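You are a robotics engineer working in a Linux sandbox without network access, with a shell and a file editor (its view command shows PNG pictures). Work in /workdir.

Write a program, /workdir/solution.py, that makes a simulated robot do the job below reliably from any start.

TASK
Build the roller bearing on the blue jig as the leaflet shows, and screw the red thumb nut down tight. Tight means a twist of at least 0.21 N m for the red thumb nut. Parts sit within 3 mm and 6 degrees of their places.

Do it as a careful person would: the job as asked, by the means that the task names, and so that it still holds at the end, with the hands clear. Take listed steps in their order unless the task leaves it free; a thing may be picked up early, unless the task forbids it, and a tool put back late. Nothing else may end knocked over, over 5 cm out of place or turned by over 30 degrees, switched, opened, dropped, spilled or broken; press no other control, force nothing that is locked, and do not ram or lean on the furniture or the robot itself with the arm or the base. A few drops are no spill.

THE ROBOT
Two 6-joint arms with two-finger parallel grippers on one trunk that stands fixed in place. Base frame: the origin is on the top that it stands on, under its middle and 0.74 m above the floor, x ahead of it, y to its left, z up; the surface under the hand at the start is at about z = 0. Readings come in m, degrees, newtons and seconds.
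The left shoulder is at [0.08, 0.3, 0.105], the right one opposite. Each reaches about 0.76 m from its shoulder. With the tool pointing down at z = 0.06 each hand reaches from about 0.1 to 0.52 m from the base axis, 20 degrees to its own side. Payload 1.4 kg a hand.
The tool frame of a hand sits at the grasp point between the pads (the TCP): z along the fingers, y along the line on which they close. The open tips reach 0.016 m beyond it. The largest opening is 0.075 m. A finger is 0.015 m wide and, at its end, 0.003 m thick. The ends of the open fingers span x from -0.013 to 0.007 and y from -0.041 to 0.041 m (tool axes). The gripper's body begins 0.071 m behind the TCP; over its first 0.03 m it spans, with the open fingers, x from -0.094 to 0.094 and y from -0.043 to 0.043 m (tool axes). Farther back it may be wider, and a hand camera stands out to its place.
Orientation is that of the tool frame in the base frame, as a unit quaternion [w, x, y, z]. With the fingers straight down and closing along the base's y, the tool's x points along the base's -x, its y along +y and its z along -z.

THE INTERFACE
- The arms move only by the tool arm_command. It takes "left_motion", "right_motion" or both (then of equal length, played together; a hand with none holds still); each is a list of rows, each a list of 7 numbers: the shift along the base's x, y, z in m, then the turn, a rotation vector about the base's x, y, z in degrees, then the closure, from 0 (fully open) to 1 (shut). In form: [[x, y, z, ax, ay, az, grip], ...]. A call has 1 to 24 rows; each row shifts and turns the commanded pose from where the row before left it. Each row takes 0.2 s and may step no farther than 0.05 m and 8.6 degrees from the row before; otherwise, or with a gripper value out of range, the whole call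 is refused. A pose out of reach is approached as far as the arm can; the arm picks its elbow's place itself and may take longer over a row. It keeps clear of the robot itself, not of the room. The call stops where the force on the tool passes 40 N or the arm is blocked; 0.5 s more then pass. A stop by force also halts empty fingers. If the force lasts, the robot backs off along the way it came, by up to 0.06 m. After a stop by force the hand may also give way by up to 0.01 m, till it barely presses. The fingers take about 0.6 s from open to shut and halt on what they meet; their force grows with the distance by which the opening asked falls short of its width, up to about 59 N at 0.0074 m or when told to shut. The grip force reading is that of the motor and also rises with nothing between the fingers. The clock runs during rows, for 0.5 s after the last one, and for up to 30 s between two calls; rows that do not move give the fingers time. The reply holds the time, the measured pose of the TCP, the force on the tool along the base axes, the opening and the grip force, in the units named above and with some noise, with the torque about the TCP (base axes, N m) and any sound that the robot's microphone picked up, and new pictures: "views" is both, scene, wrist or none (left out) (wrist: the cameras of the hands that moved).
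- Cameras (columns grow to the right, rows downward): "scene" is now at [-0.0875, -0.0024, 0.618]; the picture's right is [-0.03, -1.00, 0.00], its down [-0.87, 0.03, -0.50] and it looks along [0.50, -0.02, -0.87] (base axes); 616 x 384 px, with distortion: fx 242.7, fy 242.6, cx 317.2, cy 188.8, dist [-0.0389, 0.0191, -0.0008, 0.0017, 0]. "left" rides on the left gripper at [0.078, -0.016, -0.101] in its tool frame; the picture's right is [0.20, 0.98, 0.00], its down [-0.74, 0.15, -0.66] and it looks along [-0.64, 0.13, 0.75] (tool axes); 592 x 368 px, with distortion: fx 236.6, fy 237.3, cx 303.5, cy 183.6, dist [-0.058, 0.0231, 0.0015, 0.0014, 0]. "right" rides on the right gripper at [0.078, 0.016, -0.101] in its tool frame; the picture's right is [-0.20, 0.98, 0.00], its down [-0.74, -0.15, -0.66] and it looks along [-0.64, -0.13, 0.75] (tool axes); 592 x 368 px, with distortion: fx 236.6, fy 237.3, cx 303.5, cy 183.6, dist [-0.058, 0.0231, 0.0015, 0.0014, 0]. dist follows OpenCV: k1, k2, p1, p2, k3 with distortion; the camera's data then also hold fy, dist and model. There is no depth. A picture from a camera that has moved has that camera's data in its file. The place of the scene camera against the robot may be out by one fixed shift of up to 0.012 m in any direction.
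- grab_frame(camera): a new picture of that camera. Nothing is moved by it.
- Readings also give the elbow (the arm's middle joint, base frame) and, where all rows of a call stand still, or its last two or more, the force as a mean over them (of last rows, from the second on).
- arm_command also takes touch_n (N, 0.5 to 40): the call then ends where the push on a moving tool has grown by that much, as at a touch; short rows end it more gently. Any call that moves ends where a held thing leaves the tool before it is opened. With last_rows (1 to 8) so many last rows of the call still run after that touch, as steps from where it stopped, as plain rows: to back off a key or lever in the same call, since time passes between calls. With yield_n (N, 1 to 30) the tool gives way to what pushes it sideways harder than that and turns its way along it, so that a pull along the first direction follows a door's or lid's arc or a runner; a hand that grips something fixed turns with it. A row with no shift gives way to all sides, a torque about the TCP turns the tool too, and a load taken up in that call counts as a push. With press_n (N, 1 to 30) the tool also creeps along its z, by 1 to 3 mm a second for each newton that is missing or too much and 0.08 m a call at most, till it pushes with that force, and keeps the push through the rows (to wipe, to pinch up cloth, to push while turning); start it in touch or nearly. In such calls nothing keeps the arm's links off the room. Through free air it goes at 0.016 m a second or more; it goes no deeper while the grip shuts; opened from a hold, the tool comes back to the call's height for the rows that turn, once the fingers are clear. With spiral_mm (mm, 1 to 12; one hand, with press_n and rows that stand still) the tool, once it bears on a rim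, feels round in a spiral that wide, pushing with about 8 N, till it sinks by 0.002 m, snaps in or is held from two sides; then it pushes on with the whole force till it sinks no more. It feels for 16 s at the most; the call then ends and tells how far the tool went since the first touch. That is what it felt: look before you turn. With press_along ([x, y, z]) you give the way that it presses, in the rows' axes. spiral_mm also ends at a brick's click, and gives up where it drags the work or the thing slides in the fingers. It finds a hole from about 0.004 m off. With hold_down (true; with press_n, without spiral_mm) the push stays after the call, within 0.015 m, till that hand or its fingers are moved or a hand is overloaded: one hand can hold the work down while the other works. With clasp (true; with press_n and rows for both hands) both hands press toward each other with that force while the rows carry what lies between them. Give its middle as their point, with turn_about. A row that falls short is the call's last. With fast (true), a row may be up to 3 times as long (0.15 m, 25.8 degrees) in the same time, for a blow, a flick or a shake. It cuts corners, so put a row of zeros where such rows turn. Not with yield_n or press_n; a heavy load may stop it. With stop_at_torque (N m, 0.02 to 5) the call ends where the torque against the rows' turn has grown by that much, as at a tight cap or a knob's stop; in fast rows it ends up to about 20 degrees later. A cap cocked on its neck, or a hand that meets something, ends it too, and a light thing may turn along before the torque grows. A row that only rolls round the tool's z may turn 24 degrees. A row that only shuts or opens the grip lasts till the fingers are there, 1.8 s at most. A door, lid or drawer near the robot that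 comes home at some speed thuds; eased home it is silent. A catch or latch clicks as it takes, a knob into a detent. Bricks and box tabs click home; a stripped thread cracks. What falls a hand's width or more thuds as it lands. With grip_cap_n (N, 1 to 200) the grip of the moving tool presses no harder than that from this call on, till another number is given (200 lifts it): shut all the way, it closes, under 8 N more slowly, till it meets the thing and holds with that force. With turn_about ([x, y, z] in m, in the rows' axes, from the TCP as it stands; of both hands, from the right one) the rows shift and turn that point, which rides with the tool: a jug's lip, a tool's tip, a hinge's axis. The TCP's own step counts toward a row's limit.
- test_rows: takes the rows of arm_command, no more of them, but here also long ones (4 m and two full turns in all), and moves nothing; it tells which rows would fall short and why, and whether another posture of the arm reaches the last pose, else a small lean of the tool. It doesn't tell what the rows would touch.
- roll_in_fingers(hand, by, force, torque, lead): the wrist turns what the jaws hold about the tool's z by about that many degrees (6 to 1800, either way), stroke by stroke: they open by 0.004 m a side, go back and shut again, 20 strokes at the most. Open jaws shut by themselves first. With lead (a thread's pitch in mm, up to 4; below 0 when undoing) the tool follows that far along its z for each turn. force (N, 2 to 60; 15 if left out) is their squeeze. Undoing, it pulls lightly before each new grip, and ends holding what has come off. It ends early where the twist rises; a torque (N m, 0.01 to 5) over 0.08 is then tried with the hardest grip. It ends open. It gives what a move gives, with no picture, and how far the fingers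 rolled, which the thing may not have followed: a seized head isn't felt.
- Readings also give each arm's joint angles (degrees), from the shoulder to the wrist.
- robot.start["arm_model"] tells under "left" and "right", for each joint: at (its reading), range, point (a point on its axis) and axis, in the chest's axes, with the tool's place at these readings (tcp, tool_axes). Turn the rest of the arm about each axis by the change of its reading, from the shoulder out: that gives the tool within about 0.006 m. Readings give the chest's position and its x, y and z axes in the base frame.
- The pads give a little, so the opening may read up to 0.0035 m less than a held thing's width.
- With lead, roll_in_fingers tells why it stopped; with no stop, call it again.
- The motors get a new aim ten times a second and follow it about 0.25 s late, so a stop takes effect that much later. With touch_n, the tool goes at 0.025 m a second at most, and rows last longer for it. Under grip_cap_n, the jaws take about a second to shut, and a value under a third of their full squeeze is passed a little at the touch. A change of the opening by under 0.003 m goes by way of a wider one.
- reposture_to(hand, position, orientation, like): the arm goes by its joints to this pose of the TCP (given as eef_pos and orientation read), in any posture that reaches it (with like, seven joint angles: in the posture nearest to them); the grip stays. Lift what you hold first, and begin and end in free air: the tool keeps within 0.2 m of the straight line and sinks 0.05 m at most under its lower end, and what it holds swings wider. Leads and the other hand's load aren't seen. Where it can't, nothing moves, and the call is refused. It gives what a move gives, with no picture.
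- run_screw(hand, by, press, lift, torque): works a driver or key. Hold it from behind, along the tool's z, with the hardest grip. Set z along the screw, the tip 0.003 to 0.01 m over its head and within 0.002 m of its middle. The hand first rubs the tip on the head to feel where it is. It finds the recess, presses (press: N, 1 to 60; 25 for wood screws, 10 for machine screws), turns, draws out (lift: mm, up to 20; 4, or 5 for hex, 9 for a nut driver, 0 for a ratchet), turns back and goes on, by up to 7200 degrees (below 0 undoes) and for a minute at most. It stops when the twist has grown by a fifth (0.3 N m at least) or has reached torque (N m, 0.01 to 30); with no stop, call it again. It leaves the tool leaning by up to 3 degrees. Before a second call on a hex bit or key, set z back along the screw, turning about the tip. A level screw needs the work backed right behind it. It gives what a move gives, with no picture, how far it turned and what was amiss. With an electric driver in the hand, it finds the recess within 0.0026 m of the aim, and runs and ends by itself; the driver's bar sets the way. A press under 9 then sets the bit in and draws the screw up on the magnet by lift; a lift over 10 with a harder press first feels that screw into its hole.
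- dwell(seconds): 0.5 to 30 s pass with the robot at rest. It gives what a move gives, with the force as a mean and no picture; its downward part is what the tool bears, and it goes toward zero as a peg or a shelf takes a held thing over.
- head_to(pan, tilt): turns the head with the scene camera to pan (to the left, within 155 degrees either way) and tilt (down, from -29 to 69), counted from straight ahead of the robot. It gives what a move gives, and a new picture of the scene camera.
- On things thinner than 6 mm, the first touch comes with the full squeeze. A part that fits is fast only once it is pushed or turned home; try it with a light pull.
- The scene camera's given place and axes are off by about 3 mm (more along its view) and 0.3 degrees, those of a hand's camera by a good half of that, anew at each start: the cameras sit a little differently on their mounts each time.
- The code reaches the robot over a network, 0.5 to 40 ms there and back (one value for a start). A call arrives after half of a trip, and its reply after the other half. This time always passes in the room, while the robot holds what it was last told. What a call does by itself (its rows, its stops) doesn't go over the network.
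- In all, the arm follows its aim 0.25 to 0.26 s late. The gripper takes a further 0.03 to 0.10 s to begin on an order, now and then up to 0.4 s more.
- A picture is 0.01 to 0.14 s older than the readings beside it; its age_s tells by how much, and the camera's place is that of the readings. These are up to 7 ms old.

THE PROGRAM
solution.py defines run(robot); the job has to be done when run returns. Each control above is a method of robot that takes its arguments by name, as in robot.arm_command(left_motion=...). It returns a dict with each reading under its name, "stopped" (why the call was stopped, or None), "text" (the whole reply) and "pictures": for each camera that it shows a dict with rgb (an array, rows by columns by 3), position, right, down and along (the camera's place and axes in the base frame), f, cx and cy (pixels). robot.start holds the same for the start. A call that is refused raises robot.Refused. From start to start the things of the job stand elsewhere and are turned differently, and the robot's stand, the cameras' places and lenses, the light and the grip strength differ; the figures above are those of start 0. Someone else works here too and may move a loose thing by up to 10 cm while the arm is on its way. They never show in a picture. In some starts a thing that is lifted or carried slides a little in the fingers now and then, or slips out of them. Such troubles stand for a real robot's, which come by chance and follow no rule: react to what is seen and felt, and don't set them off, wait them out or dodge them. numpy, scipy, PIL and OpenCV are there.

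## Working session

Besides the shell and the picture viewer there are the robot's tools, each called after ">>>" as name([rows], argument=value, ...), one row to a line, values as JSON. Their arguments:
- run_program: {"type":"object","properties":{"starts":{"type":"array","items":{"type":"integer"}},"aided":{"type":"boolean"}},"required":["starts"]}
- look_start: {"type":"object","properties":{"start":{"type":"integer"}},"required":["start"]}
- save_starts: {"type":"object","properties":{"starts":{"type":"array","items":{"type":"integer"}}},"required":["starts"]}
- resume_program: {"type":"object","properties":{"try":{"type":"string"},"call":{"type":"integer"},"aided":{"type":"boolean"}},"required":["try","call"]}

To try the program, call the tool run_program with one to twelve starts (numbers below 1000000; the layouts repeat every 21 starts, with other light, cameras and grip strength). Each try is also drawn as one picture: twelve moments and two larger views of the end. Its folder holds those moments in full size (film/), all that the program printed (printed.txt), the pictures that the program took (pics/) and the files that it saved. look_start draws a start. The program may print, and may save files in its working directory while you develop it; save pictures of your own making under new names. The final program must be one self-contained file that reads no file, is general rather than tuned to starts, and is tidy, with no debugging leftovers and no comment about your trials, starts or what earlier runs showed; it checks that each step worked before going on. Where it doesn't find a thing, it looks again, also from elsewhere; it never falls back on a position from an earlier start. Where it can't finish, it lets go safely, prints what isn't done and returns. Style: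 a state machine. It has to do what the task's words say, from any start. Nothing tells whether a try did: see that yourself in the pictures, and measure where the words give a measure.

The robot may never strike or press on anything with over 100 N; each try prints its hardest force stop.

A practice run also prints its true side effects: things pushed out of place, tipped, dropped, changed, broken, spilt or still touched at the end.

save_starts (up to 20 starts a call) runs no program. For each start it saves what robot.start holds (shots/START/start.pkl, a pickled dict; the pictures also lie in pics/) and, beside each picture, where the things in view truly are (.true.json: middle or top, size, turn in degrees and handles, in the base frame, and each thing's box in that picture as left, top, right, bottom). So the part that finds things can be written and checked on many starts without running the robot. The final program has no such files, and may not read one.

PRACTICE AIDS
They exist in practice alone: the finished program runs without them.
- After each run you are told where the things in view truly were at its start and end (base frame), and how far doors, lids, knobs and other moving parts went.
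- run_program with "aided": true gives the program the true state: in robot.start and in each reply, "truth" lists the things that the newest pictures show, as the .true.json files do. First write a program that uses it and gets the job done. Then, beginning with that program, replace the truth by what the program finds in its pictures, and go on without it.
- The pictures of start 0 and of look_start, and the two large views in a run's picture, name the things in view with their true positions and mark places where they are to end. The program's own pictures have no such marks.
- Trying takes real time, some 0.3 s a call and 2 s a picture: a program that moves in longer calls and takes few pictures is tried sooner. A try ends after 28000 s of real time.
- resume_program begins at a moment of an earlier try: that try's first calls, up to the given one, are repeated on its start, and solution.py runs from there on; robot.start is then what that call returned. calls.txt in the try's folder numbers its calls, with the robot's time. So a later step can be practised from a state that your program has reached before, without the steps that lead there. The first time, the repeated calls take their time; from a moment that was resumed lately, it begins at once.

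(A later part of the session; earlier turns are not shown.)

```bash
cd /workdir && cat src/m_plan.py src/g_space.py
```

```text
# --------------------------------------------------------------------------
# Choosing hands, grips and places
# --------------------------------------------------------------------------

CARRY_LEVEL = CLUTTER_TOP + 0.015
OVER_STUD = STUD[3] + 0.012
YAWS = np.arange(0, 360, 15) * DEG
PITCHES = np.array([0, 5, -5, 10, -10, 15, -15, 22, -22, 30, -30, 40, 50]) * DEG
PITCH_COST, DETOUR_COST, MISHAP_COST = 1 / (8 * DEG), 2.0, 2.5
LET_GO = 6 * MM
STRETCHED = -33 * DEG
STROKE_STEP = 8 * DEG
ALIKE = np.repeat([0.02, 20 * DEG], 3)
HOOK = np.array([-5, 4.7, 2.5]) * MM   # where the back of a shut finger bears on a ring that it draws


def park_posture(name):
    swing = SIDE[name] * 100 * DEG
    return inverse(name, Pose(arm_base(name) * [1, 1, 0] + heading(swing) * 0.28 + UP * 0.15, tool_axes(swing, 10 * DEG)))


@dataclass(eq=False)
class Stand:
    """Where a hand takes or leaves a part: the part's pose, and the posture high above."""

    pose: Pose
    above: np.ndarray
    cost: float


@dataclass(eq=False)
class Move:
    """A part's way: direct to the jig, or else to a better place on the bench."""

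    hand: Hand
    part: Part
    grip: Pose
    pick: Stand
    cost: float
    direct: bool = True


def cheapest(options):
    return min(filter(None, options), key=lambda option: option.cost, default=None)


def best_stand(hand, space, poses, grip, opening, rise, least, dislike=lambda pose: 0.0):
    """Of the poses of a part held by grip, the one that the hand serves best; None if none."""
    options, points = [], hand_points(hand.name, opening)
    for pose in poses:
        q = hand.posture(pose @ grip, exact=False)
        if q is not None:
            cramped, stretched = max(0.0, 1 - joint_room(q) / (6 * DEG)), max(0.0, STRETCHED - q[2]) / (8 * DEG)
            options.append((0.1 * q[5] ** 2 + 0.3 * cramped + stretched + dislike(pose), pose, q))
    best = None
    for cost, pose, q in sorted(options, key=lambda option: option[0]):
        if best and cost > best.cost:
            break
        tool = pose @ grip
        gap = space.gap(tool.to_world(points) + UP * np.array([0, 0.012, 0.03])[:, None, None]).min()
        cost += 2 * max(0.0, 1 - gap / (2.5 * least))
        if gap > least and (best is None or cost < best.cost):
            above = hand.raised(tool, rise, exact=False)
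            room = 0.0 if above is None else space.room(hand.eye, [q, (q + above) / 2, above], points, among_parts=True)
            if room > 3 * MM:
                best = cheapest([best, Stand(pose, above, cost + np.interp(room / MM, (3, 11, 25), (10, 2, 0)))])
    return best


def yaws_of(kind, yaw):
    return yaw + np.arange(0, 2 * np.pi - 0.01, kind.turn) if kind.turn else YAWS


def grips_of(kind, edgewise=False):
    """(cost, grip) of the ways to hold a part; if edgewise, also by the edges of the pads.

    A fallen roller is taken aslant, to be stood up; if it is hemmed in, it is
    first taken from above, by its side or by its ends, to a free place.
    """
    if kind is FALLEN:
        return ([(cost, grip_pose(kind.pinch, pitch * DEG)) for cost, pitch in ((0, -35), (0, 40), (2, -29), (2, 33))]
                + [(12 + abs(pitch) * PITCH_COST + ahead, Pose(R=rot_z(turn)) @ grip_pose(kind.pinch + [ahead * MM, 0, 0], pitch))
                   for pitch in PITCHES[:9] for turn in (0, np.pi / 2) for ahead in (0, 4)])
    return [(abs(pitch) * PITCH_COST + abs(ahead), grip_pose(kind.pinch * [1, side, 1] + [ahead * MM, 0, 0], pitch))
            for ahead in ((0, 4, -4) if edgewise else (0,)) for pitch in PITCHES for side in ((1, -1) if kind.pinch[1] else (1,))]


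def resting_poses(kind, grip, place):
    """The poses in which a part may be left at a place; a fallen roller held aslant then all but stands."""
    leans = [Pose()]
    if kind is FALLEN and abs(grip.R[0, 2]) > np.sin(25.5 * DEG):
        turns = np.sign(grip.R[0, 2]) * np.array([80, 73]) * DEG
        leans = [Pose(UP * (ROLLER.height / 2 * abs(np.sin(a)) + ROLLER.radius * np.cos(a)), rot_y(a)) @ Pose(-UP * ROLLER.radius)
                 for a in turns]
    return [Pose(place, rot_z(yaw)) @ lean for lean in leans for yaw in YAWS]


def hook_pose(hand, rim, back, side):
    """The steepest pose of the shut fingers that reach over a ring's rim to draw it back; None if it is too far."""
    for pitch in np.arange(20, 66, 2) * DEG:
        R = tool_axes(np.arctan2(-back[1], -back[0]), pitch) @ rot_z(side * np.pi / 2)
        tool = Pose(rim - R @ (HOOK * [1, -np.sign(R[2, 1]), 1]), R)
        postures = [hand.posture(tool.shifted(UP * height), exact=False) for height in (0.0, 0.015)]
        if all(q is not None and q[2] > 1.9 * STRETCHED for q in postures):
            return tool
    return None


def viewing_posture(hand, place, yaw, lean, tilt, distance):
    """The posture in which a hand's camera looks at a place; the angles, in degrees, count from the way out to it."""
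    out = unit((place - arm_base(hand.name)) * [1, 1, 0])
    R = rot_vec((np.cross(out, UP) * lean + out * tilt) * DEG) @ tool_axes(np.arctan2(out[1], out[0]) + yaw * DEG)
    q = hand.posture(Pose(place - R @ hand.eye.mount.to_world(UP * distance), R), exact=False)
    return q if joint_room(q) > 3 * DEG else None


class Planner:
    """Works out how the parts get from the bench to the jig."""

    def __init__(self, bench, hands):
        self.bench, self.hands, self.mishaps = bench, hands, []

    @property
    def builder(self):
        return min(self.hands, key=lambda hand: flat_distance(arm_base(hand.name), self.bench.jig.p))

    def other(self, hand):
        return next(other for other in self.hands if other is not hand)

    def space(self, hand, fine=False, without=None):
        """The obstacles for a hand; it works among the parts only while the other is parked."""
        space, other = self.bench.space(fine, without), self.other(hand)
        space.add_arm(other.eye, park_posture(other.name) if fine else other.arm.q)
        return space

    def taking(self, hand, part, pose, grip, near=None):
        """The stand for taking a part that is at pose, turned about like near if that is given; unlike those that failed."""
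        def failures(pose):
            return MISHAP_COST * sum(move.hand is hand and (np.abs((move.pick.pose @ move.grip).twist_to(pose @ grip)) < ALIKE).all()
                                     for move in self.mishaps)

        yaws = yaws_of(part.kind, pose.yaw)
        yaws = yaws if near is None else [min(yaws, key=lambda yaw: abs(wrap(yaw - near.yaw)))]
        return best_stand(hand, self.space(hand, True, part), [Pose(pose.p, rot_z(yaw)) for yaw in yaws], grip,
                          part.kind.widths[0], CARRY_LEVEL, 1.5 * MM if near or pose.p[2] else 3 * MM, failures)

    def stroke(self, hand, grip):
        """The longest run of yaws, clockwise, through which a hand can turn the nut with a grip."""
        space, points, jig = self.space(hand, True), hand_points(hand.name, NUT.widths[0]), self.bench.jig.p
        out, runs = jig - arm_base(hand.name), [[]]
        for yaw in np.arctan2(out[1], out[0]) + np.arange(16, -17, -1) * STROKE_STEP:
            postures = [hand.posture(Pose(jig + UP * level, rot_z(yaw)) @ grip, exact=False) for level in (NUT.seat, NUT.release)]
            if all(q is not None and q[2] > 1.5 * STRETCHED for q in postures) and space.room(hand.eye, postures[:1], points) > 8 * MM:
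                runs[-1].append(yaw)
            else:
                runs.append([])
        return max(runs, key=len)

    def entering(self, hand, kind, grip):
        """The stand for building a part in; its pose is the one at which the part enters."""
        jig, place = self.bench.jig, self.bench.entry(kind)
        out = unit((place - jig.p) * [1, 1, 0]) * (kind is ROLLER)
        yaws, cost = yaws_of(kind, jig.yaw), 0.0
        if kind is NUT:
            stroke = self.stroke(hand, grip)
            yaws, cost = stroke[:len(stroke) // 2], 30 / (len(stroke) + 1)
        return best_stand(hand, self.space(hand, True), [Pose(place, rot_z(yaw)) for yaw in yaws], grip,
                          kind.widths[2] + LET_GO, OVER_STUD - kind.entry, 1.5 * MM,
                          lambda pose: cost + 0.4 * (out @ out - pose.R[:, 0] @ out))

    def touching(self, hand, point):
        """The stand, with its grip, at which the shut fingertips touch a point on the jig."""
        space, poses = self.space(hand, True), [Pose(point, rot_z(yaw)) for yaw in YAWS]
        for pitch in PITCHES:
            grip = grip_pose(np.zeros(3), pitch)
            stand = best_stand(hand, space, poses, grip, 0.0, max(OVER_STUD - point[2], 0.015), 1.5 * MM)
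            if stand:
                return stand, grip
        raise Setback(f"the {hand.name} fingertips cannot get at the work")

    def entries(self, kind):
        """(cost, hand, grip) of the ways to build a part in, cheapest first."""
        found = []
        for hand in self.hands:
            for cost, grip in grips_of(kind):
                stand = self.entering(hand, kind, grip)
                found += [(cost + stand.cost, hand, grip)] if stand else []
        return sorted(found, key=lambda entry: entry[0])

    def direct(self, entries, parts, limit, pose=None):
        """The cheapest move, under limit, of one of the parts straight to the jig."""
        best = None
        for cost, hand, grip in entries:
            for part in parts:
                pick = cost < limit and self.taking(hand, part, pose or part.pose, grip)
                if pick and cost + pick.cost < limit:
                    best = Move(hand, part, grip, pick, cost + pick.cost)
                    limit = best.cost - 0.1
        return best

    def free_room(self, part, places):
        """How much room is left around a part that stands at each of the places."""
        space = self.bench.space(True, part, floor=-1.0)
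        space.things += [column(arm_base(name), 0.12, 0.1) for name in SIDE] + [leaflet_wedge(self.bench.leaflet, 0.07)]
        return space.gap(places * [1, 1, 0] + UP * 4 * MM) - part.kind.radius

    def leaving(self, hand, part, grip):
        """The stand at which a hand leaves a part on the bench, where the builder gets it with ease."""
        places = block(np.arange(0.12, 0.56, 0.015), np.arange(-0.6, 0.6, 0.015), [0.0])
        room = np.minimum(self.free_room(part, places), self.bench.inside(places) - part.kind.radius - 0.03)
        reach, own, way = (np.hypot(*(places - p)[:, :2].T) for p in (arm_base(self.builder.name), arm_base(hand.name), part.pose.p))
        costs = np.maximum(0, 1 - room / 0.04) * 2 + ((reach - 0.3) / 0.17) ** 4 + way
        order = [k for k in np.argsort(costs) if room[k] > 0.02 and 0.18 < reach[k] < 0.48 and own[k] < 0.7]
        space, failed = self.space(hand, True, part), []
        for k in order:
            if all(flat_distance(places[k], place) > 0.025 for place in failed):
                stand = best_stand(hand, space, resting_poses(part.kind, grip, places[k]), grip,
                                   part.kind.widths[2] + LET_GO, CARRY_LEVEL, 3 * MM)
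                if stand:
                    return Stand(stand.pose, stand.above, stand.cost + costs[k] - way[k])
                failed.append(places[k])
        return None

    def relay(self, part, hands):
        """The cheapest move of a part to a place from which it goes to the jig with ease."""
        best = None
        for hand in hands:
            for cost, grip in grips_of(part.kind, edgewise=True):
                pick = (best is None or cost / 4 < best.cost) and self.taking(hand, part, part.pose, grip)
                stand = pick and self.leaving(hand, part, grip)
                if stand:
                    best = cheapest([best, Move(hand, part, grip, pick, cost / 4 + pick.cost + stand.cost, False)])
        return best

    def drawing(self, hand, part):
        """The tool's poses by which a hand draws a far ring toward its shoulder, as far as the way is free."""
        space, points, kind = self.space(hand, True, part), hand_points(hand.name, 0.0), part.kind
        toward, runs = arm_base(hand.name) - part.pose.p, [[]]
        for turn, side in product((0, 15, -15, 30, -30) if kind.tube[0] > 0.02 else (), (1, -1)):
            back, tools = heading(np.arctan2(toward[1], toward[0]) + turn * DEG), []
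            for place in part.pose.p + np.outer(np.arange(0, np.linalg.norm(toward) - 0.58, 0.015), back):
                tool = hook_pose(hand, place + back * kind.tube[0] + UP * kind.height, back, side)
                if (tool is None or self.free_room(part, place) < 5 * MM or self.bench.inside(place) < kind.radius
                        or space.room(hand.eye, [hand.posture(tool.shifted(UP * 0.01), exact=False)], points) < 0.01):
                    break
                tools.append(tool)
            runs.append(tools)
        return max(runs, key=len) if max(map(len, runs)) > 2 else None

    def next_move(self, busy, loose):
        """The next move of one of the loose parts; the hand that is busy brings over what it can before it makes way."""
        kind = self.bench.next_kind
        parts = [part for part in loose if part.kind is kind]
        entries = self.entries(kind)
        if not entries:
            return None
        limit = entries[0][0] + DETOUR_COST
        mine = self.direct([entry for entry in entries if entry[1] is busy], parts, limit)
        if mine:
            return mine
        stranded = [part for part in parts if not part.brought and not self.direct(entries, [part], limit)]
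        if busy is not self.builder:
            for part in stranded:
                move = self.relay(part, [busy])
                if move and move.cost < (4 if len(stranded) == len(parts) else 2):
                    return move
        stranded += [part for part in loose if part.kind is FALLEN and kind is ROLLER]
        return (self.direct(entries, parts, limit) or next(filter(None, (self.relay(part, self.hands) for part in stranded)), None)
                or self.direct(entries, parts, np.inf))

    def sighting_postures(self, hand, count):
        """Postures from which the hand's camera sees the marks, chosen to tell most about the arm."""
        space, points, options = self.space(hand), hand_points(hand.name, FULL_OPENING), []
        for mark in self.bench.marks:
            for *angles, distance in product((-90, -45, 0, 45, 90), (0, 25), (-12, 12), (0.2, 0.29)):
                q = viewing_posture(hand, mark.pose.p, *angles, distance)
                if q is not None and space.room(hand.eye, [q], points) > 0.025:
                    slope = hand.eye.slopes((q, np.zeros(6), NO_LOAD), mark.pose.p)[0] * Eye.DOUBT
                    options.append((q, slope / np.repeat([2 * MM * distance / 0.2, 0.5 * DEG], 3)[:, None]))
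        known, chosen = np.eye(len(Eye.DOUBT)), []
        while options and len(chosen) < count:
            q, slope = options.pop(np.argmax([np.linalg.slogdet(known + s.T @ s)[1] for _, s in options]))
            known += slope.T @ slope
            chosen.append(q)
        return sorted(chosen, key=lambda q: q[5])

    def outlooks(self, start):
        """(hand, posture, place) from which the hands' cameras look at the jig from all sides and over all of the bench.

        Those near start come first.
        """
        jig, space, options = self.bench.jig.p, self.bench.space(), []
        targets = [(jig, yaw) for yaw in (-90, 0, 90)] + [(start * [1, 1, 0], 0)]
        places = block(np.arange(0.1, 0.8, 0.16), np.arange(-0.64, 0.7, 0.16), [0.0])
        targets += [(place, (-40, 40)[k % 2]) for k, place in enumerate(places) if self.bench.inside(place) > -0.05]
        for place, yaw in targets:
            hands = sorted(self.hands, key=lambda hand: flat_distance(arm_base(hand.name), place) - 0.1 * (hand is self.builder))
            ways = ((hand, viewing_posture(hand, place, yaw, lean, 0, distance))
                    for hand in hands for lean, distance in ((0, 0.26), (-15, 0.24), (15, 0.36)))
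            options += islice(((hand, q, place) for hand, q in ways
                               if q is not None and space.room(hand.eye, [q], hand_points(hand.name, FULL_OPENING)) > 0.025), 1)
        order = [(self.builder, None, start)]
        while options:
            hand, _, last = order[-1]
            costs = [flat_distance(place, start) + flat_distance(place, last) + 0.3 * (other is not hand) for other, _, place in options]
            order.append(options.pop(np.argmin(costs)))
        return order[1:]


# --------------------------------------------------------------------------
# Free space and ways through it
# --------------------------------------------------------------------------

CLUTTER_TOP = 0.04


def hand_points(hand, opening):
    """Points all over the hand, in the tool's frame."""
    z = np.array([16.5, 11, 6, 0, -6, -12, -20, -30, -41, -52, -60]) * MM
    x0, x1, thick = (np.interp(-z, -FINGER_SECTIONS[:, 0], FINGER_SECTIONS[:, k]) for k in (1, 2, 3))
    fingers = [np.c_[x0 + (x1 - x0) * along, s * (opening / 2 + thick * across), z]
               for along in (0, 0.33, 0.67, 1) for across in (0, 1) for s in (1, -1)]
    body = block(np.linspace(-0.097, 0.0, 5), np.linspace(-0.049, 0.049, 5), (-0.061, -0.1))
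    camera = np.array([0.085, -0.02 * SIDE[hand], -0.113])
    return np.vstack(fingers + [body, camera + SPHERE * 0.017, np.linspace(camera, (-0.02, 0, -0.135), 5)])


def capsule_gap(points, a, b, radius):
    t = np.clip(((points - a) * (b - a)).sum(-1) / ((b - a) ** 2).sum(-1), 0, 1)
    return np.linalg.norm(points - a - t[..., None] * (b - a), axis=-1) - radius


def capsule(a, b, radius):
    return lambda p: capsule_gap(p, a, b, radius)


def column(place, radius, top):
    return lambda p: np.maximum(np.hypot(p[..., 0] - place[0], p[..., 1] - place[1]) - radius, p[..., 2] - top)


def slab(pose, half, top):
    return lambda p: np.maximum((np.abs(pose.to_local(p)[..., :2]) - half).max(-1), p[..., 2] - top)


def leaflet_wedge(pose, margin):
    top = LEAFLET_SLANT * np.cos(LEAFLET_LEAN)
    normals = np.array([(-np.cos(LEAFLET_LEAN), 0, np.sin(LEAFLET_LEAN)), (1, 0, 0), (0, 1, 0), (0, -1, 0), (0, 0, 1)])
    sides = np.array([0, LEAFLET_DEPTH, LEAFLET_HALF, LEAFLET_HALF, top]) + margin
    return lambda p: (pose.to_local(p) @ normals.T - sides).max(-1)


STAND = ([capsule(*TRUNK_AXIS, TRUNK_RADIUS), column(np.zeros(3), TRUNK_FOOT, 0.046)]
         + [slab(Pose(arm_base(hand)), MOUNT_HALF, MOUNT_TOP) for hand in SIDE])


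def arm_obstacles(hand, foot, q):
    tool = forward(hand, q)
    links = arm_capsules(hand, q) + [(*tool.to_world(block((-0.05, 0.05), [0], [-0.1])), 0.07),
                                     (*tool.to_world(np.array([(-0.01, 0, -0.06), (0.0, 0, -0.01)])), 0.045)]
    return [capsule(foot.to_world(a), foot.to_world(b), radius + 4 * MM) for a, b, radius in links]


def least_gap(obstacles, points):
    return np.min([obstacle(points) for obstacle in obstacles], axis=0)


def arm_gap(obstacles, hand, foot, postures, points, exposed):
    """The least gap of an arm from the obstacles and of these points on its tool from its own upper arm.

    Of the points, only the exposed ones count against the obstacles.
    """
    cloud = np.array([forward(hand, q).to_world(points) for q in postures])
    links = [arm_capsules(hand, q) for q in postures]
    a, b, radius = (np.array([[link[k] for link in arm] for arm in links]) for k in range(3))
    beads = a[:, 2:, None] + (b - a)[:, 2:, None] * np.linspace(0, 1, 4)[:, None]
    own = [capsule_gap(cloud, a[:, k, None], b[:, k, None], radius[0, k]).min() for k in (0, 1)]
    return min(least_gap(obstacles, foot.to_world(cloud[:, exposed])).min(),
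               (least_gap(obstacles, foot.to_world(beads)) - radius[:, 2:, None]).min(), *own)


class Space:
    """What an arm must not touch: things as they truly stand, and the robot's body as the robot itself reckons it.

    Each obstacle gives the points' distances from it.
    """

    def __init__(self, floor, things):
        self.things, self.body = [lambda p: p[..., 2] - floor] + things + STAND, list(STAND)

    def add_arm(self, eye, q):
        self.things += arm_obstacles(eye.hand, eye.foot, q + eye.zeros)
        self.body += arm_obstacles(eye.hand, Pose(), q)

    def gap(self, points):
        return least_gap(self.things, points)

    def room(self, eye, postures, points, among_parts=False):
        """The least gap of an arm in these postures; among the parts, the fingers may come close to things."""
        return min(arm_gap(self.things, eye.hand, eye.foot, postures + eye.zeros, points, points[:, 2] < (-0.06 if among_parts else 1)),
                   arm_gap(self.body, eye.hand, Pose(), postures, points, slice(None)))


def between(a, b, step):
    """Postures from a (left out) to b, no joint turning by more than step at a time."""
    count = max(1, int(np.ceil(np.abs((b - a) / step).max())))
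    return [a + (b - a) * k / count for k in range(1, count + 1)]


JOINT_COST = np.array([1.0, 1.0, 0.8, 0.5, 0.5, 0.25])


def find_way(space, eye, start, goal, points, margin=0.012):
    """Postures that lead from start to goal by straight joint moves; None if there are none."""
    margin = min(margin, space.room(eye, [start, goal], points) - 2 * MM)

    def free(a, b):
        postures = between(a, b, 3 * DEG / JOINT_COST)
        return all(space.room(eye, part, points) >= margin for part in (postures[::-4], postures))

    def length(way):
        return sum(np.linalg.norm((b - a) * JOINT_COST) for a, b in zip([start] + way, way))

    def drawn_in(swing, roll):
        for reach, height, pitch in ((0.3, 0.16, 10), (0.36, 0.2, 30), (0.24, 0.15, 0), (0.3, 0.25, 30), (0.4, 0.38, 70)):
            place = arm_base(eye.hand) * [1, 1, 0] + heading(swing) * reach + UP * height
            q = inverse(eye.hand, Pose(place, tool_axes(swing, pitch * DEG)))
            if joint_room(q) > 0:
                yield np.r_[q[:5], roll]

    if free(start, goal):
        return [goal]
    middle, up = (start + goal) / 2, np.array([0, -1, 0, 0, 0, 0]) * DEG
    ways = [[middle + lift * up, goal] for lift in (5, 10, 20)]
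    ways += [[start + lift * up, goal + lift * up, goal] for lift in (10, 20)]
    vias = [via for q in (start, middle, goal) for via in drawn_in(q[0], q[5])]
    ways += [way for via in vias for way in ([via, goal], [via, goal + 15 * up, goal], [start + 15 * up, via, goal])]
    ways += [[a, b, goal] for a, b in zip(drawn_in(start[0], start[5]), drawn_in(goal[0], goal[5]))]
    ways += [[a, b, goal] for a, b in zip(drawn_in(start[0], 0.0), drawn_in(goal[0], 0.0))]
    return next((way for way in sorted(ways, key=length) if all(map(free, [start] + way, way))), None)
```

```bash
cd /workdir && cat src/c_fit.py src/d_shapes.py
```

```text
# --------------------------------------------------------------------------
# Fitting outlines to pictures
# --------------------------------------------------------------------------


class Outline:
    """Edge points of a body, the way along the edge and out of it at each, and a
    cue: the colour weights by which the inside should exceed the outside, or
    zeros if any change of colour will do."""

    def __init__(self, points, along, out, cue):
        self.points = np.asarray(points, float).reshape(-1, 3)
        self.along, self.out, self.cue = (np.broadcast_to(a, self.points.shape) for a in (along, out, cue))

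    def fields(self):
        return self.points, self.along, self.out, self.cue

    def __add__(self, other):
        return joined([self, other])

    def __getitem__(self, keep):
        return Outline(*(a[keep] for a in self.fields()))

    def __len__(self):
        return len(self.points)

    def cued(self, cue):
        return Outline(self.points, self.along, self.out, cue)

    def moved(self, pose):
        return Outline(pose.to_world(self.points), self.along @ pose.R.T, self.out @ pose.R.T, self.cue)


def joined(outlines):
    return Outline(*(np.vstack(parts) for parts in zip(*(outline.fields() for outline in outlines))))


def circle_edge(radius, z, cue, count, bore=False, start=0.0, span=2 * np.pi):
    a = start + (np.arange(count) + 0.5) * span / count
    out = np.c_[np.cos(a), np.sin(a), 0 * a]
    return Outline(out * radius + UP * z, np.cross(UP, out), -out if bore else out, cue)


def line_edge(a, b, out, cue, count):
    a, b = np.array(a, float), np.array(b, float)
    return Outline(a + np.outer((np.arange(count) + 0.5) / count, b - a), unit(b - a), np.array(out, float), cue)


def behind(points, eye, tube, margin=0.0):
    """Which points a tube (bore, radius, foot, top) about the z axis hides from the eye."""
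    bore, radius, foot, top = tube
    d = eye - points
    dz = np.where(np.abs(d[:, 2]) < 1e-9, 1e-9, d[:, 2])
    ends = np.sort(np.c_[foot - margin - points[:, 2], top + margin - points[:, 2]] / dz[:, None], axis=1).clip(0, 1)
    nearest = -(points[:, :2] * d[:, :2]).sum(1) / ((d[:, :2] ** 2).sum(1) + 1e-12)
    steps = np.c_[ends, np.clip(nearest, ends[:, 0], ends[:, 1])]
    r = np.linalg.norm(points[:, None, :2] + steps[..., None] * d[:, None, :2], axis=2)
    return (ends[:, 1] > ends[:, 0]) & (r[:, 2] < radius + margin) & (r.max(1) > bore - margin)


def in_picture(view, edges):
    """Pixels and outward normals of edges that are given in the base frame."""
    pixels = view.project(edges.points)
    along = unit(view.project(edges.points + 1e-4 * edges.along) - pixels)
    normal = np.c_[along[:, 1], -along[:, 0]]
    out = view.project(edges.points + 1e-4 * edges.out) - pixels
    return pixels, normal * np.where((normal * out).sum(1) < 0, -1, 1)[:, None]


def contrast(step, cue):
    return np.where(cue.any(-1), (step * cue).sum(-1), 0.6 * np.linalg.norm(step, axis=-1))


def edge_steps(view, pixels, normal, cue, reach):
    """Where along each normal the cued colour step lies, and how strong it is."""
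    pitch = 0.25
    along = np.arange(-reach - 1, reach + 1.01, pitch)
    colour = view.sample(pixels[:, None] + normal[:, None] * along[None, :, None], True)
    step, along = contrast(colour[:, :-6] - colour[:, 6:], cue[:, None]), along[3:-3]
    peak = (step[:, 1:-1] >= step[:, :-2]) & (step[:, 1:-1] > step[:, 2:])
    k = (np.where(peak, step[:, 1:-1], 0) * (1 - 0.4 * (along[1:-1] / reach) ** 2)).argmax(1) + 1
    rows = np.arange(len(k))
    a, b, c = step[rows, k - 1], step[rows, k], step[rows, k + 1]
    shift = np.clip((a - c) / np.minimum(2 * (a - 2 * b + c), -1e-9), -1, 1)
    return along[k] + pitch * shift, np.where(peak[rows, k - 1], b, 0)


FAINT_STEP, CLEAR_STEP = 0.025, 0.10


def match_scores(view, edges, shifts, gap=1.2):
    """How well edges in the base frame match the picture after each of the shifts."""
    normal = in_picture(view, edges)[1] * gap
    pixels = view.project(edges.points[None] + shifts[:, None])
    step = contrast(view.sample(pixels - normal) - view.sample(pixels + normal), edges.cue)
    seen = view.shows(pixels)
    return (np.tanh(step / CLEAR_STEP) * seen).sum(1) / np.maximum(seen.sum(1), 0.5 * len(edges))


def grid_shifts(radius, pitch, a=(1.0, 0, 0), b=(0, 1.0, 0)):
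    steps = np.arange(-np.ceil(radius / pitch), np.ceil(radius / pitch) + 1) * pitch
    i, j = (g.ravel() for g in np.meshgrid(steps, steps))
    keep = np.hypot(i, j) <= radius + 0.5 * pitch
    return np.outer(i[keep], a) + np.outer(j[keep], b)


@dataclass(eq=False)
class Fit:
    """A body's pose as pictures show it; support is the share of its visible
    edges that were found, information the weight of the twist about pivot."""

    pose: Pose
    support: float = 0.0
    count: int = 0
    information: np.ndarray = None


def outline_in(view, shape, body, covers):
    """The edges of a body, in the base frame, that none of the covers, each (pose, tube), hides from a view."""
    edges = shape(body.to_local(view.pose.p)).moved(body)
    for frame, tube in covers:
        edges = edges[~behind(frame.to_local(edges.points), frame.to_local(view.pose.p), tube, 1.5 * MM)]
    return edges


def measure_edges(view, edges, reach):
    """The edge points that a view shows, how many pixels off and how strong each is, and how a shift moves it; or None."""
    edges = edges[view.shows(view.project(edges.points))]
    if len(edges) < 6:
        return None
    pixels, normal = in_picture(view, edges)
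    pull = np.stack([((view.project(edges.points + 1e-5 * e) - pixels) * normal).sum(1) / 1e-5 for e in np.eye(3)], 1)
    return (edges.points, *edge_steps(view, pixels, normal, edges.cue, reach), pull)


def fit_outline(view, shape, pose, spread, search=0.0, pivot=None, covers=(), reaches=(3, 2, 1.5, 1.5), slack=0.0, others=()):
    """Fit shape (eye -> Outline, in the body's frame) to a view and maybe others, starting at pose.

    spread holds the doubt about that pose (shift, then turn about pivot, in the
    base frame, or a matrix whose columns are the doubtful twists); search is
    how far to look sideways first; slack is how far an edge may seem to lie
    from its place, as a chamfer does.
    """
    pivot = Pose(pose.p if pivot is None else pivot)
    spread = np.diag(spread) if np.ndim(spread) == 1 else spread
    edges, shift = outline_in(view, shape, pose, covers), np.zeros(3)
    if search and len(edges) >= 6:
        pixel = np.linalg.norm(edges.points.mean(0) - view.pose.p) / view.focal[0]
        shifts = grid_shifts(search, max(pixel, search / 25))
        scores = match_scores(view, edges[::1 + len(edges) // 150], shifts)
        shift = shifts[np.argmax(scores - 0.1 * (shifts ** 2).sum(1) / search ** 2)]
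    x = np.linalg.lstsq(spread, np.r_[shift, 0, 0, 0], rcond=1e-6)[0]
    for reach in reaches:
        body = pivot.nudged(spread @ x) @ pivot.inv() @ pose
        measured = list(filter(None, (measure_edges(each, outline_in(each, shape, body, covers), reach) for each in (view, *others))))
        if not measured:
            return Fit(pose)
        points, offset, strength, pull = map(np.concatenate, zip(*measured))
        trust = np.clip((strength - FAINT_STEP) / (CLEAR_STEP - FAINT_STEP), 0, 1)
        slope = np.c_[pull, np.cross(points - pivot.p - (spread @ x)[:3], pull)]
        jacobian, step = slope @ spread, np.zeros(len(x))
        noise = 0.25 * np.sqrt(max(1.0, len(points) / 30))
        for width in (reach, reach / 2, 0.5, 0.4):
            weight = trust / (1 + ((offset - jacobian @ step) / width) ** 2) / noise ** 2
            step = np.linalg.solve(jacobian.T @ (weight[:, None] * jacobian) + np.eye(len(x)),
                                   jacobian.T @ (weight * offset) - x)
        x = x + step
    found = (strength > FAINT_STEP) & (np.abs(offset - jacobian @ step) < np.maximum(0.8, slack * np.linalg.norm(pull, axis=1)))
    return Fit(pivot.nudged(spread @ x) @ pivot.inv() @ pose, float(found.mean()), int(found.sum()),
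               slope.T @ (weight[:, None] * slope))


# --------------------------------------------------------------------------
# What the things look like.  Each frame has its origin in the middle of the
# thing's foot; a tube is (bore, radius, foot, top).
# --------------------------------------------------------------------------

STEEL = np.array([1.0, -0.9, 0.5])
DARK = np.array([-0.3, -0.4, -0.3])
BLACK = np.array([0.5, -1.4, 0.5])
BLUE = np.array([-0.1, -0.9, 1.0])
BRASS = np.array([0.8, 0.1, -0.9])
ORANGE = np.array([0.9, -0.3, -0.6])
RED = np.array([0.6, -0.6, 0.0])
BRIGHT = np.array([0.5, -0.2, 0.6])
ANY = np.zeros(3)
PAPER = np.array([0.8, -0.5, 0.3])

PLATE_HALF, PLATE_TOP = 70 * MM, 12 * MM
POST = (0.0, 21.9 * MM, PLATE_TOP, 56.5 * MM)
STUD = (0.0, 4 * MM, POST[3], 81 * MM)
TRAY_HALF, TRAY_PITCH, TRAY_HOLE = np.array([64.4, 85.6]) * MM, 42 * MM, 7.7 * MM
LEAFLET_HALF, LEAFLET_SLANT, LEAFLET_LEAN, LEAFLET_DEPTH = 0.217, 0.31, 30 * DEG, 0.19
POCKETS = 12
POCKET_STEP = 2 * np.pi / POCKETS
PITCH_RADIUS, POCKET_RADIUS = 36.75 * MM, 8.4 * MM
CAGE_BASE = (33.2 * MM, 41.5 * MM, 0.0, 5 * MM)
CAGE_TOP = 26 * MM


def unhidden(edges, eye, tubes):
    for tube in tubes:
        edges = edges[~behind(edges.points, eye, tube, -0.5 * MM)]
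    return edges


def near_half(radius, z, cue, count, eye, far=False, bore=False, span=0.85):
    """The arc of a circle that is turned toward the eye, or the rest of it."""
    half = np.arccos(min(radius / max(np.hypot(eye[0], eye[1]), 1e-6), 1.0))
    half = (np.pi - half if far else half) * span
    return circle_edge(radius, z, cue, count, bore, np.arctan2(eye[1], eye[0]) + far * np.pi - half, 2 * half)


def flanks(radius, foot, top, cue, count, eye):
    """The two lines along which a cylinder's side turns away from the eye."""
    half = np.arccos(min(radius / max(np.hypot(eye[0], eye[1]), 1e-6), 1.0))
    a, b = (heading(np.arctan2(eye[1], eye[0]) + s * half) for s in (-1, 1))
    return (line_edge(a * radius + UP * foot, a * radius + UP * top, a, cue, count)
            + line_edge(b * radius + UP * foot, b * radius + UP * top, b, cue, count))


def slab_shape(half, cue, eye):
    edges = []
    for k in range(4):
        out, side = heading(k * np.pi / 2), heading((k + 1) * np.pi / 2) * (half[1 - k % 2] - 5 * MM)
        near = eye @ out > half[k % 2]
        middle = out * (half[k % 2] - 0.4 * MM) + UP * 0.9 * MM if near else out * half[k % 2] + UP * (PLATE_TOP - 0.5 * MM)
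        edges.append(line_edge(middle - side, middle + side, out, cue, 30))
    return joined(edges)


def plate_shape(eye):
    return unhidden(slab_shape([PLATE_HALF] * 2, BLUE, eye), eye, [(0.0, POST[1] + 3 * MM, 0.0, POST[3] + 3 * MM)])


def jig_shape(eye):
    post = (near_half(POST[1] - 0.4 * MM, POST[3] - 1.6 * MM, DARK, 24, eye, far=True)
            + flanks(POST[1], POST[2] + 8 * MM, POST[3] - 3 * MM, DARK, 8, eye))
    return plate_shape(eye) + post[~behind(post.points, eye, STUD, 1.5 * MM)]


def tray_shape(eye):
    hole = circle_edge(TRAY_HOLE, PLATE_TOP, np.array([0.7, 0.3, 0.0]), 12, bore=True)
    holes = [hole.moved(Pose(np.array([i, j, 0]) * TRAY_PITCH)) for i in (-1, 0, 1) for j in (-1.5, -0.5, 0.5, 1.5)]
    return joined(holes + [slab_shape(TRAY_HALF, ORANGE, eye)])


def leaflet_corners():
    rise = np.array([np.sin(LEAFLET_LEAN), 0, np.cos(LEAFLET_LEAN)]) * LEAFLET_SLANT
    left, right = np.array([0, LEAFLET_HALF, 0]), np.array([0, -LEAFLET_HALF, 0])
    return np.array([left, right, right + rise, left + rise, left + [LEAFLET_DEPTH, 0, 0], right + [LEAFLET_DEPTH, 0, 0]])


def leaflet_shape(eye):
    left, right, top_right, top_left = leaflet_corners()[:4]
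    return (line_edge(left, right, (-1, 0, 0), PAPER, 40)
            + line_edge(right, (right + top_right) / 2, (0, -1, 0), PAPER, 12)
            + line_edge(left, (left + top_left) / 2, (0, 1, 0), PAPER, 12))


def finger_shape(opening):
    edges = []
    for s in (1, -1):
        def at(x, y, z):
            return np.array([x * MM, s * (opening / 2 + y * MM), z * MM])
        edges += [line_edge(at(-8.8, 0, 12), at(-24.5, 0, -8), (0, -s, 0), DARK, 14),
                  line_edge(at(6.33, 3.36, 10), at(6.33, 6.55, -8), (0, s, 0), DARK, 14),
                  line_edge(at(5.58, 0.8, 16), at(5.58, 1.8, 16), UP, DARK, 3)]
    return joined(edges)


FINGER_SECTIONS = np.array([(16.5, -3, 6, 2.5), (11, -10, 6.5, 3.3), (-12, -28, 7, 7), (-52, -52, 9, 24), (-71, -62, 9, 24)]) * MM


def finger_blocks(opening):
    """The corners of the convex pieces of both fingers, in the tool's frame."""
    return [np.array([(x, s * (opening / 2 + y), z) for z, x0, x1, thick in FINGER_SECTIONS[k:k + 2]
                      for x in (x0, x1) for y in (0, thick)])
            for s in (1, -1) for k in range(len(FINGER_SECTIONS) - 1)]


def block(x, y, z):
    return np.array([(a, b, c) for a in x for b in y for c in z], float)


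HAND_BODY = block((-0.094, 0.012), (-0.066, 0.066), (-0.13, -0.066))


def in_cage(points):
    r = np.hypot(points[..., 0], points[..., 1])
    turn = wrap(np.arctan2(points[..., 1], points[..., 0]), POCKET_STEP)
    in_pocket = r * r + PITCH_RADIUS ** 2 - 2 * r * PITCH_RADIUS * np.cos(turn) < POCKET_RADIUS ** 2
    return (r > CAGE_BASE[0]) & (r < CAGE_BASE[1]) & ((points[..., 2] <= CAGE_BASE[3]) | ~in_pocket)


def prong_corner(radius, sign):
    """A corner of the prong that stands on the x axis."""
    pocket = np.arccos((radius ** 2 + PITCH_RADIUS ** 2 - POCKET_RADIUS ** 2) / (2 * radius * PITCH_RADIUS))
    return radius * heading(sign * (POCKET_STEP / 2 - pocket))


def cage_shape(eye):
    """The cage's outline against what lies behind it; a pocket lies on its x axis."""
    bore, radius, _, floor = CAGE_BASE
    top = UP * CAGE_TOP
    edges = [near_half(radius, 0.0, BRASS, 40, eye), near_half(radius, floor, BRASS, 40, eye, far=True),
             near_half(bore, floor, BRASS, 40, eye, bore=True)]
    for k in range(POCKETS):
        frame = Pose(R=rot_z((k + 0.5) * POCKET_STEP))
        corners = frame.to_world(np.array([prong_corner(r, s) for r in (bore, radius) for s in (-1, 1)]))
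        aside = unit(np.cross(UP, corners.mean(0) - eye))
        for s in (-1, 1):
            corner = corners[np.argmax(corners @ aside * s)]
            edges.append(line_edge(corner + UP * (floor + 2 * MM), corner + top, aside * s, BRASS, 7))
        edges.append(line_edge(corners[0] + top, corners[1] + top, -frame.R[:, 0], BRASS, 2))
        edges.append(line_edge(corners[2] + top, corners[3] + top, frame.R[:, 0], BRASS, 4))
    edges = joined(edges)
    beside = edges.points + 1.5 * MM * edges.out
    levels = (np.linspace(0, CAGE_TOP, 19)[:, None] - beside[:, 2]) / (eye[2] - beside[:, 2])
    return edges[~in_cage(beside + levels[..., None] * (eye - beside)).any(0)]


def filled_cage_shape(pockets, eye):
    """The cage on the jig, by its foot, the tops of its prongs and those of the rollers in these pockets."""
    places = [Pose(heading(k * POCKET_STEP) * PITCH_RADIUS, rot_z(k * POCKET_STEP)) for k in range(POCKETS)]
    top = joined([circle_edge(7.8 * MM, CAGE_TOP, BRASS, 4, True, s * np.pi / 2 - 0.45, 0.9) for s in (1, -1)])
    edges = joined([near_half(CAGE_BASE[1], 0.0, BRASS, 40, eye)] + [top.moved(place) for place in places]
                   + [circle_edge(CAGE_BASE[1], CAGE_TOP, BRASS, 3, False, (k + 0.5) * POCKET_STEP - 0.08, 0.16) for k in range(POCKETS)])
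    rollers = [places[k].shifted(places[k].R[:, 0] * 0.25 * MM + UP * CAGE_BASE[3]) for k in pockets]
    for roller in rollers:
        edges = edges[~behind(roller.to_local(edges.points), roller.to_local(eye), (0.0, 7.5 * MM, 0.0, 25 * MM), 0.3 * MM)]
    return joined([edges] + [roller_shape(eye)[::2].moved(roller) for roller in rollers])


def inner_ring_shape(eye):
    flange = unhidden(near_half(32.2 * MM, 4.7 * MM, STEEL, 20, eye, span=0.7), eye, [(0, 29.3 * MM, 0, 31 * MM)])
    return flange + circle_edge(28.5 * MM, 30.7 * MM, STEEL, 48) + circle_edge(22.6 * MM, 30.3 * MM, STEEL, 40, bore=True)


def angle_ring_shape(eye):
    return near_half(32.2 * MM, 4.5 * MM, STEEL, 40, eye, span=1.3) + circle_edge(22.5 * MM, 13.5 * MM, STEEL, 40, bore=True)


def outer_ring_shape(eye):
    return circle_edge(49.5 * MM, 35.5 * MM, STEEL, 72) + circle_edge(44.4 * MM, 35 * MM, STEEL, 72, bore=True)


def ring_silhouette(sizes, eye):
    """A ring in the fingers mirrors what is around it, so its silhouette tells more than its face.

    sizes are in mm: the radius at the top and at the foot, the height, the bore, and half its chamfers at the top and foot.
    """
    top, foot, height, bore, upper, lower = np.array(sizes) * MM
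    through = near_half(bore + lower, lower, ANY, 30, eye, far=True, bore=True, span=0.6)
    return (near_half(top, height, ANY, 40, eye, far=True, span=0.9) + near_half(bore + upper, height - upper, ANY, 30, eye, bore=True)
            + near_half(foot, 0.0, ANY, 30, eye, span=0.9) + unhidden(through, eye, [(bore, top, height / 3, height)]))


def roller_shape(eye):
    return circle_edge(7.27 * MM, 24.4 * MM, STEEL, 24)


def held_roller_shape(eye):
    """In the fingers a roller mirrors them and the jig, so only its silhouette is of use."""
    return (near_half(7.55 * MM, 24.25 * MM, ANY, 16, eye, far=True, span=0.8) + flanks(7.55 * MM, 2 * MM, 20 * MM, ANY, 10, eye)
            + near_half(7.55 * MM, 0.75 * MM, ANY, 20, eye, span=0.95))


def fallen_roller_shape(eye):
    """A roller that lies along the x axis; its end faces and its underside mirror the bench."""
    radius, half = 7.5 * MM, 12 * MM
    lying = Pose(UP * radius, rot_y(np.pi / 2))
    eye = lying.to_local(eye)
    top = np.pi + wrap(np.arctan2(eye[1], eye[0]) - np.pi) / 2
    arc = circle_edge(radius, 0.0, BRIGHT, 8, start=top - 0.9, span=1.8)
    ends = [Outline(arc.points + UP * s * half, arc.along, UP * s, BRIGHT) for s in (-1, 1)]
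    return joined(ends + [flanks(radius - 0.5 * MM, -half + MM, half - MM, BRIGHT, 10, eye)]).moved(lying)


def disc_shape(eye):
    return near_half(27 * MM, 9 * MM, BLACK, 40, eye, far=True, span=1) + near_half(27 * MM, 2 * MM, BLACK, 24, eye)


def close_disc_shape(eye):
    """Over the jig anything may lie behind the disc."""
    return disc_shape(eye).cued(ANY)


def held_disc_shape(eye):
    """The middle of its foot is lost against the black post, but light shows through its hole."""
    foot, near = near_half(26.8 * MM, 0.6 * MM, ANY, 30, eye, span=0.9), np.arctan2(eye[1], eye[0]) - 0.6
    return joined([near_half(26.8 * MM, 9.4 * MM, ANY, 30, eye, far=True, span=0.8), foot[:8], foot[-8:],
                   circle_edge(4.7 * MM, 9 * MM, DARK, 6, True, near, 1.2), circle_edge(4.7 * MM, 1 * MM, DARK, 6, True, near + np.pi, 1.2)])


def nut_shape(eye):
    return (near_half(14.9 * MM, 15.9 * MM, STEEL, 30, eye, far=True, span=1) + near_half(14.9 * MM, 2.3 * MM, RED, 16, eye)
            + circle_edge(4.2 * MM, 15.9 * MM, -DARK, 14, bore=True))


def close_nut_shape(eye):
    """Over the jig only its colour sets the nut off."""
    return nut_shape(eye).cued(RED)
```

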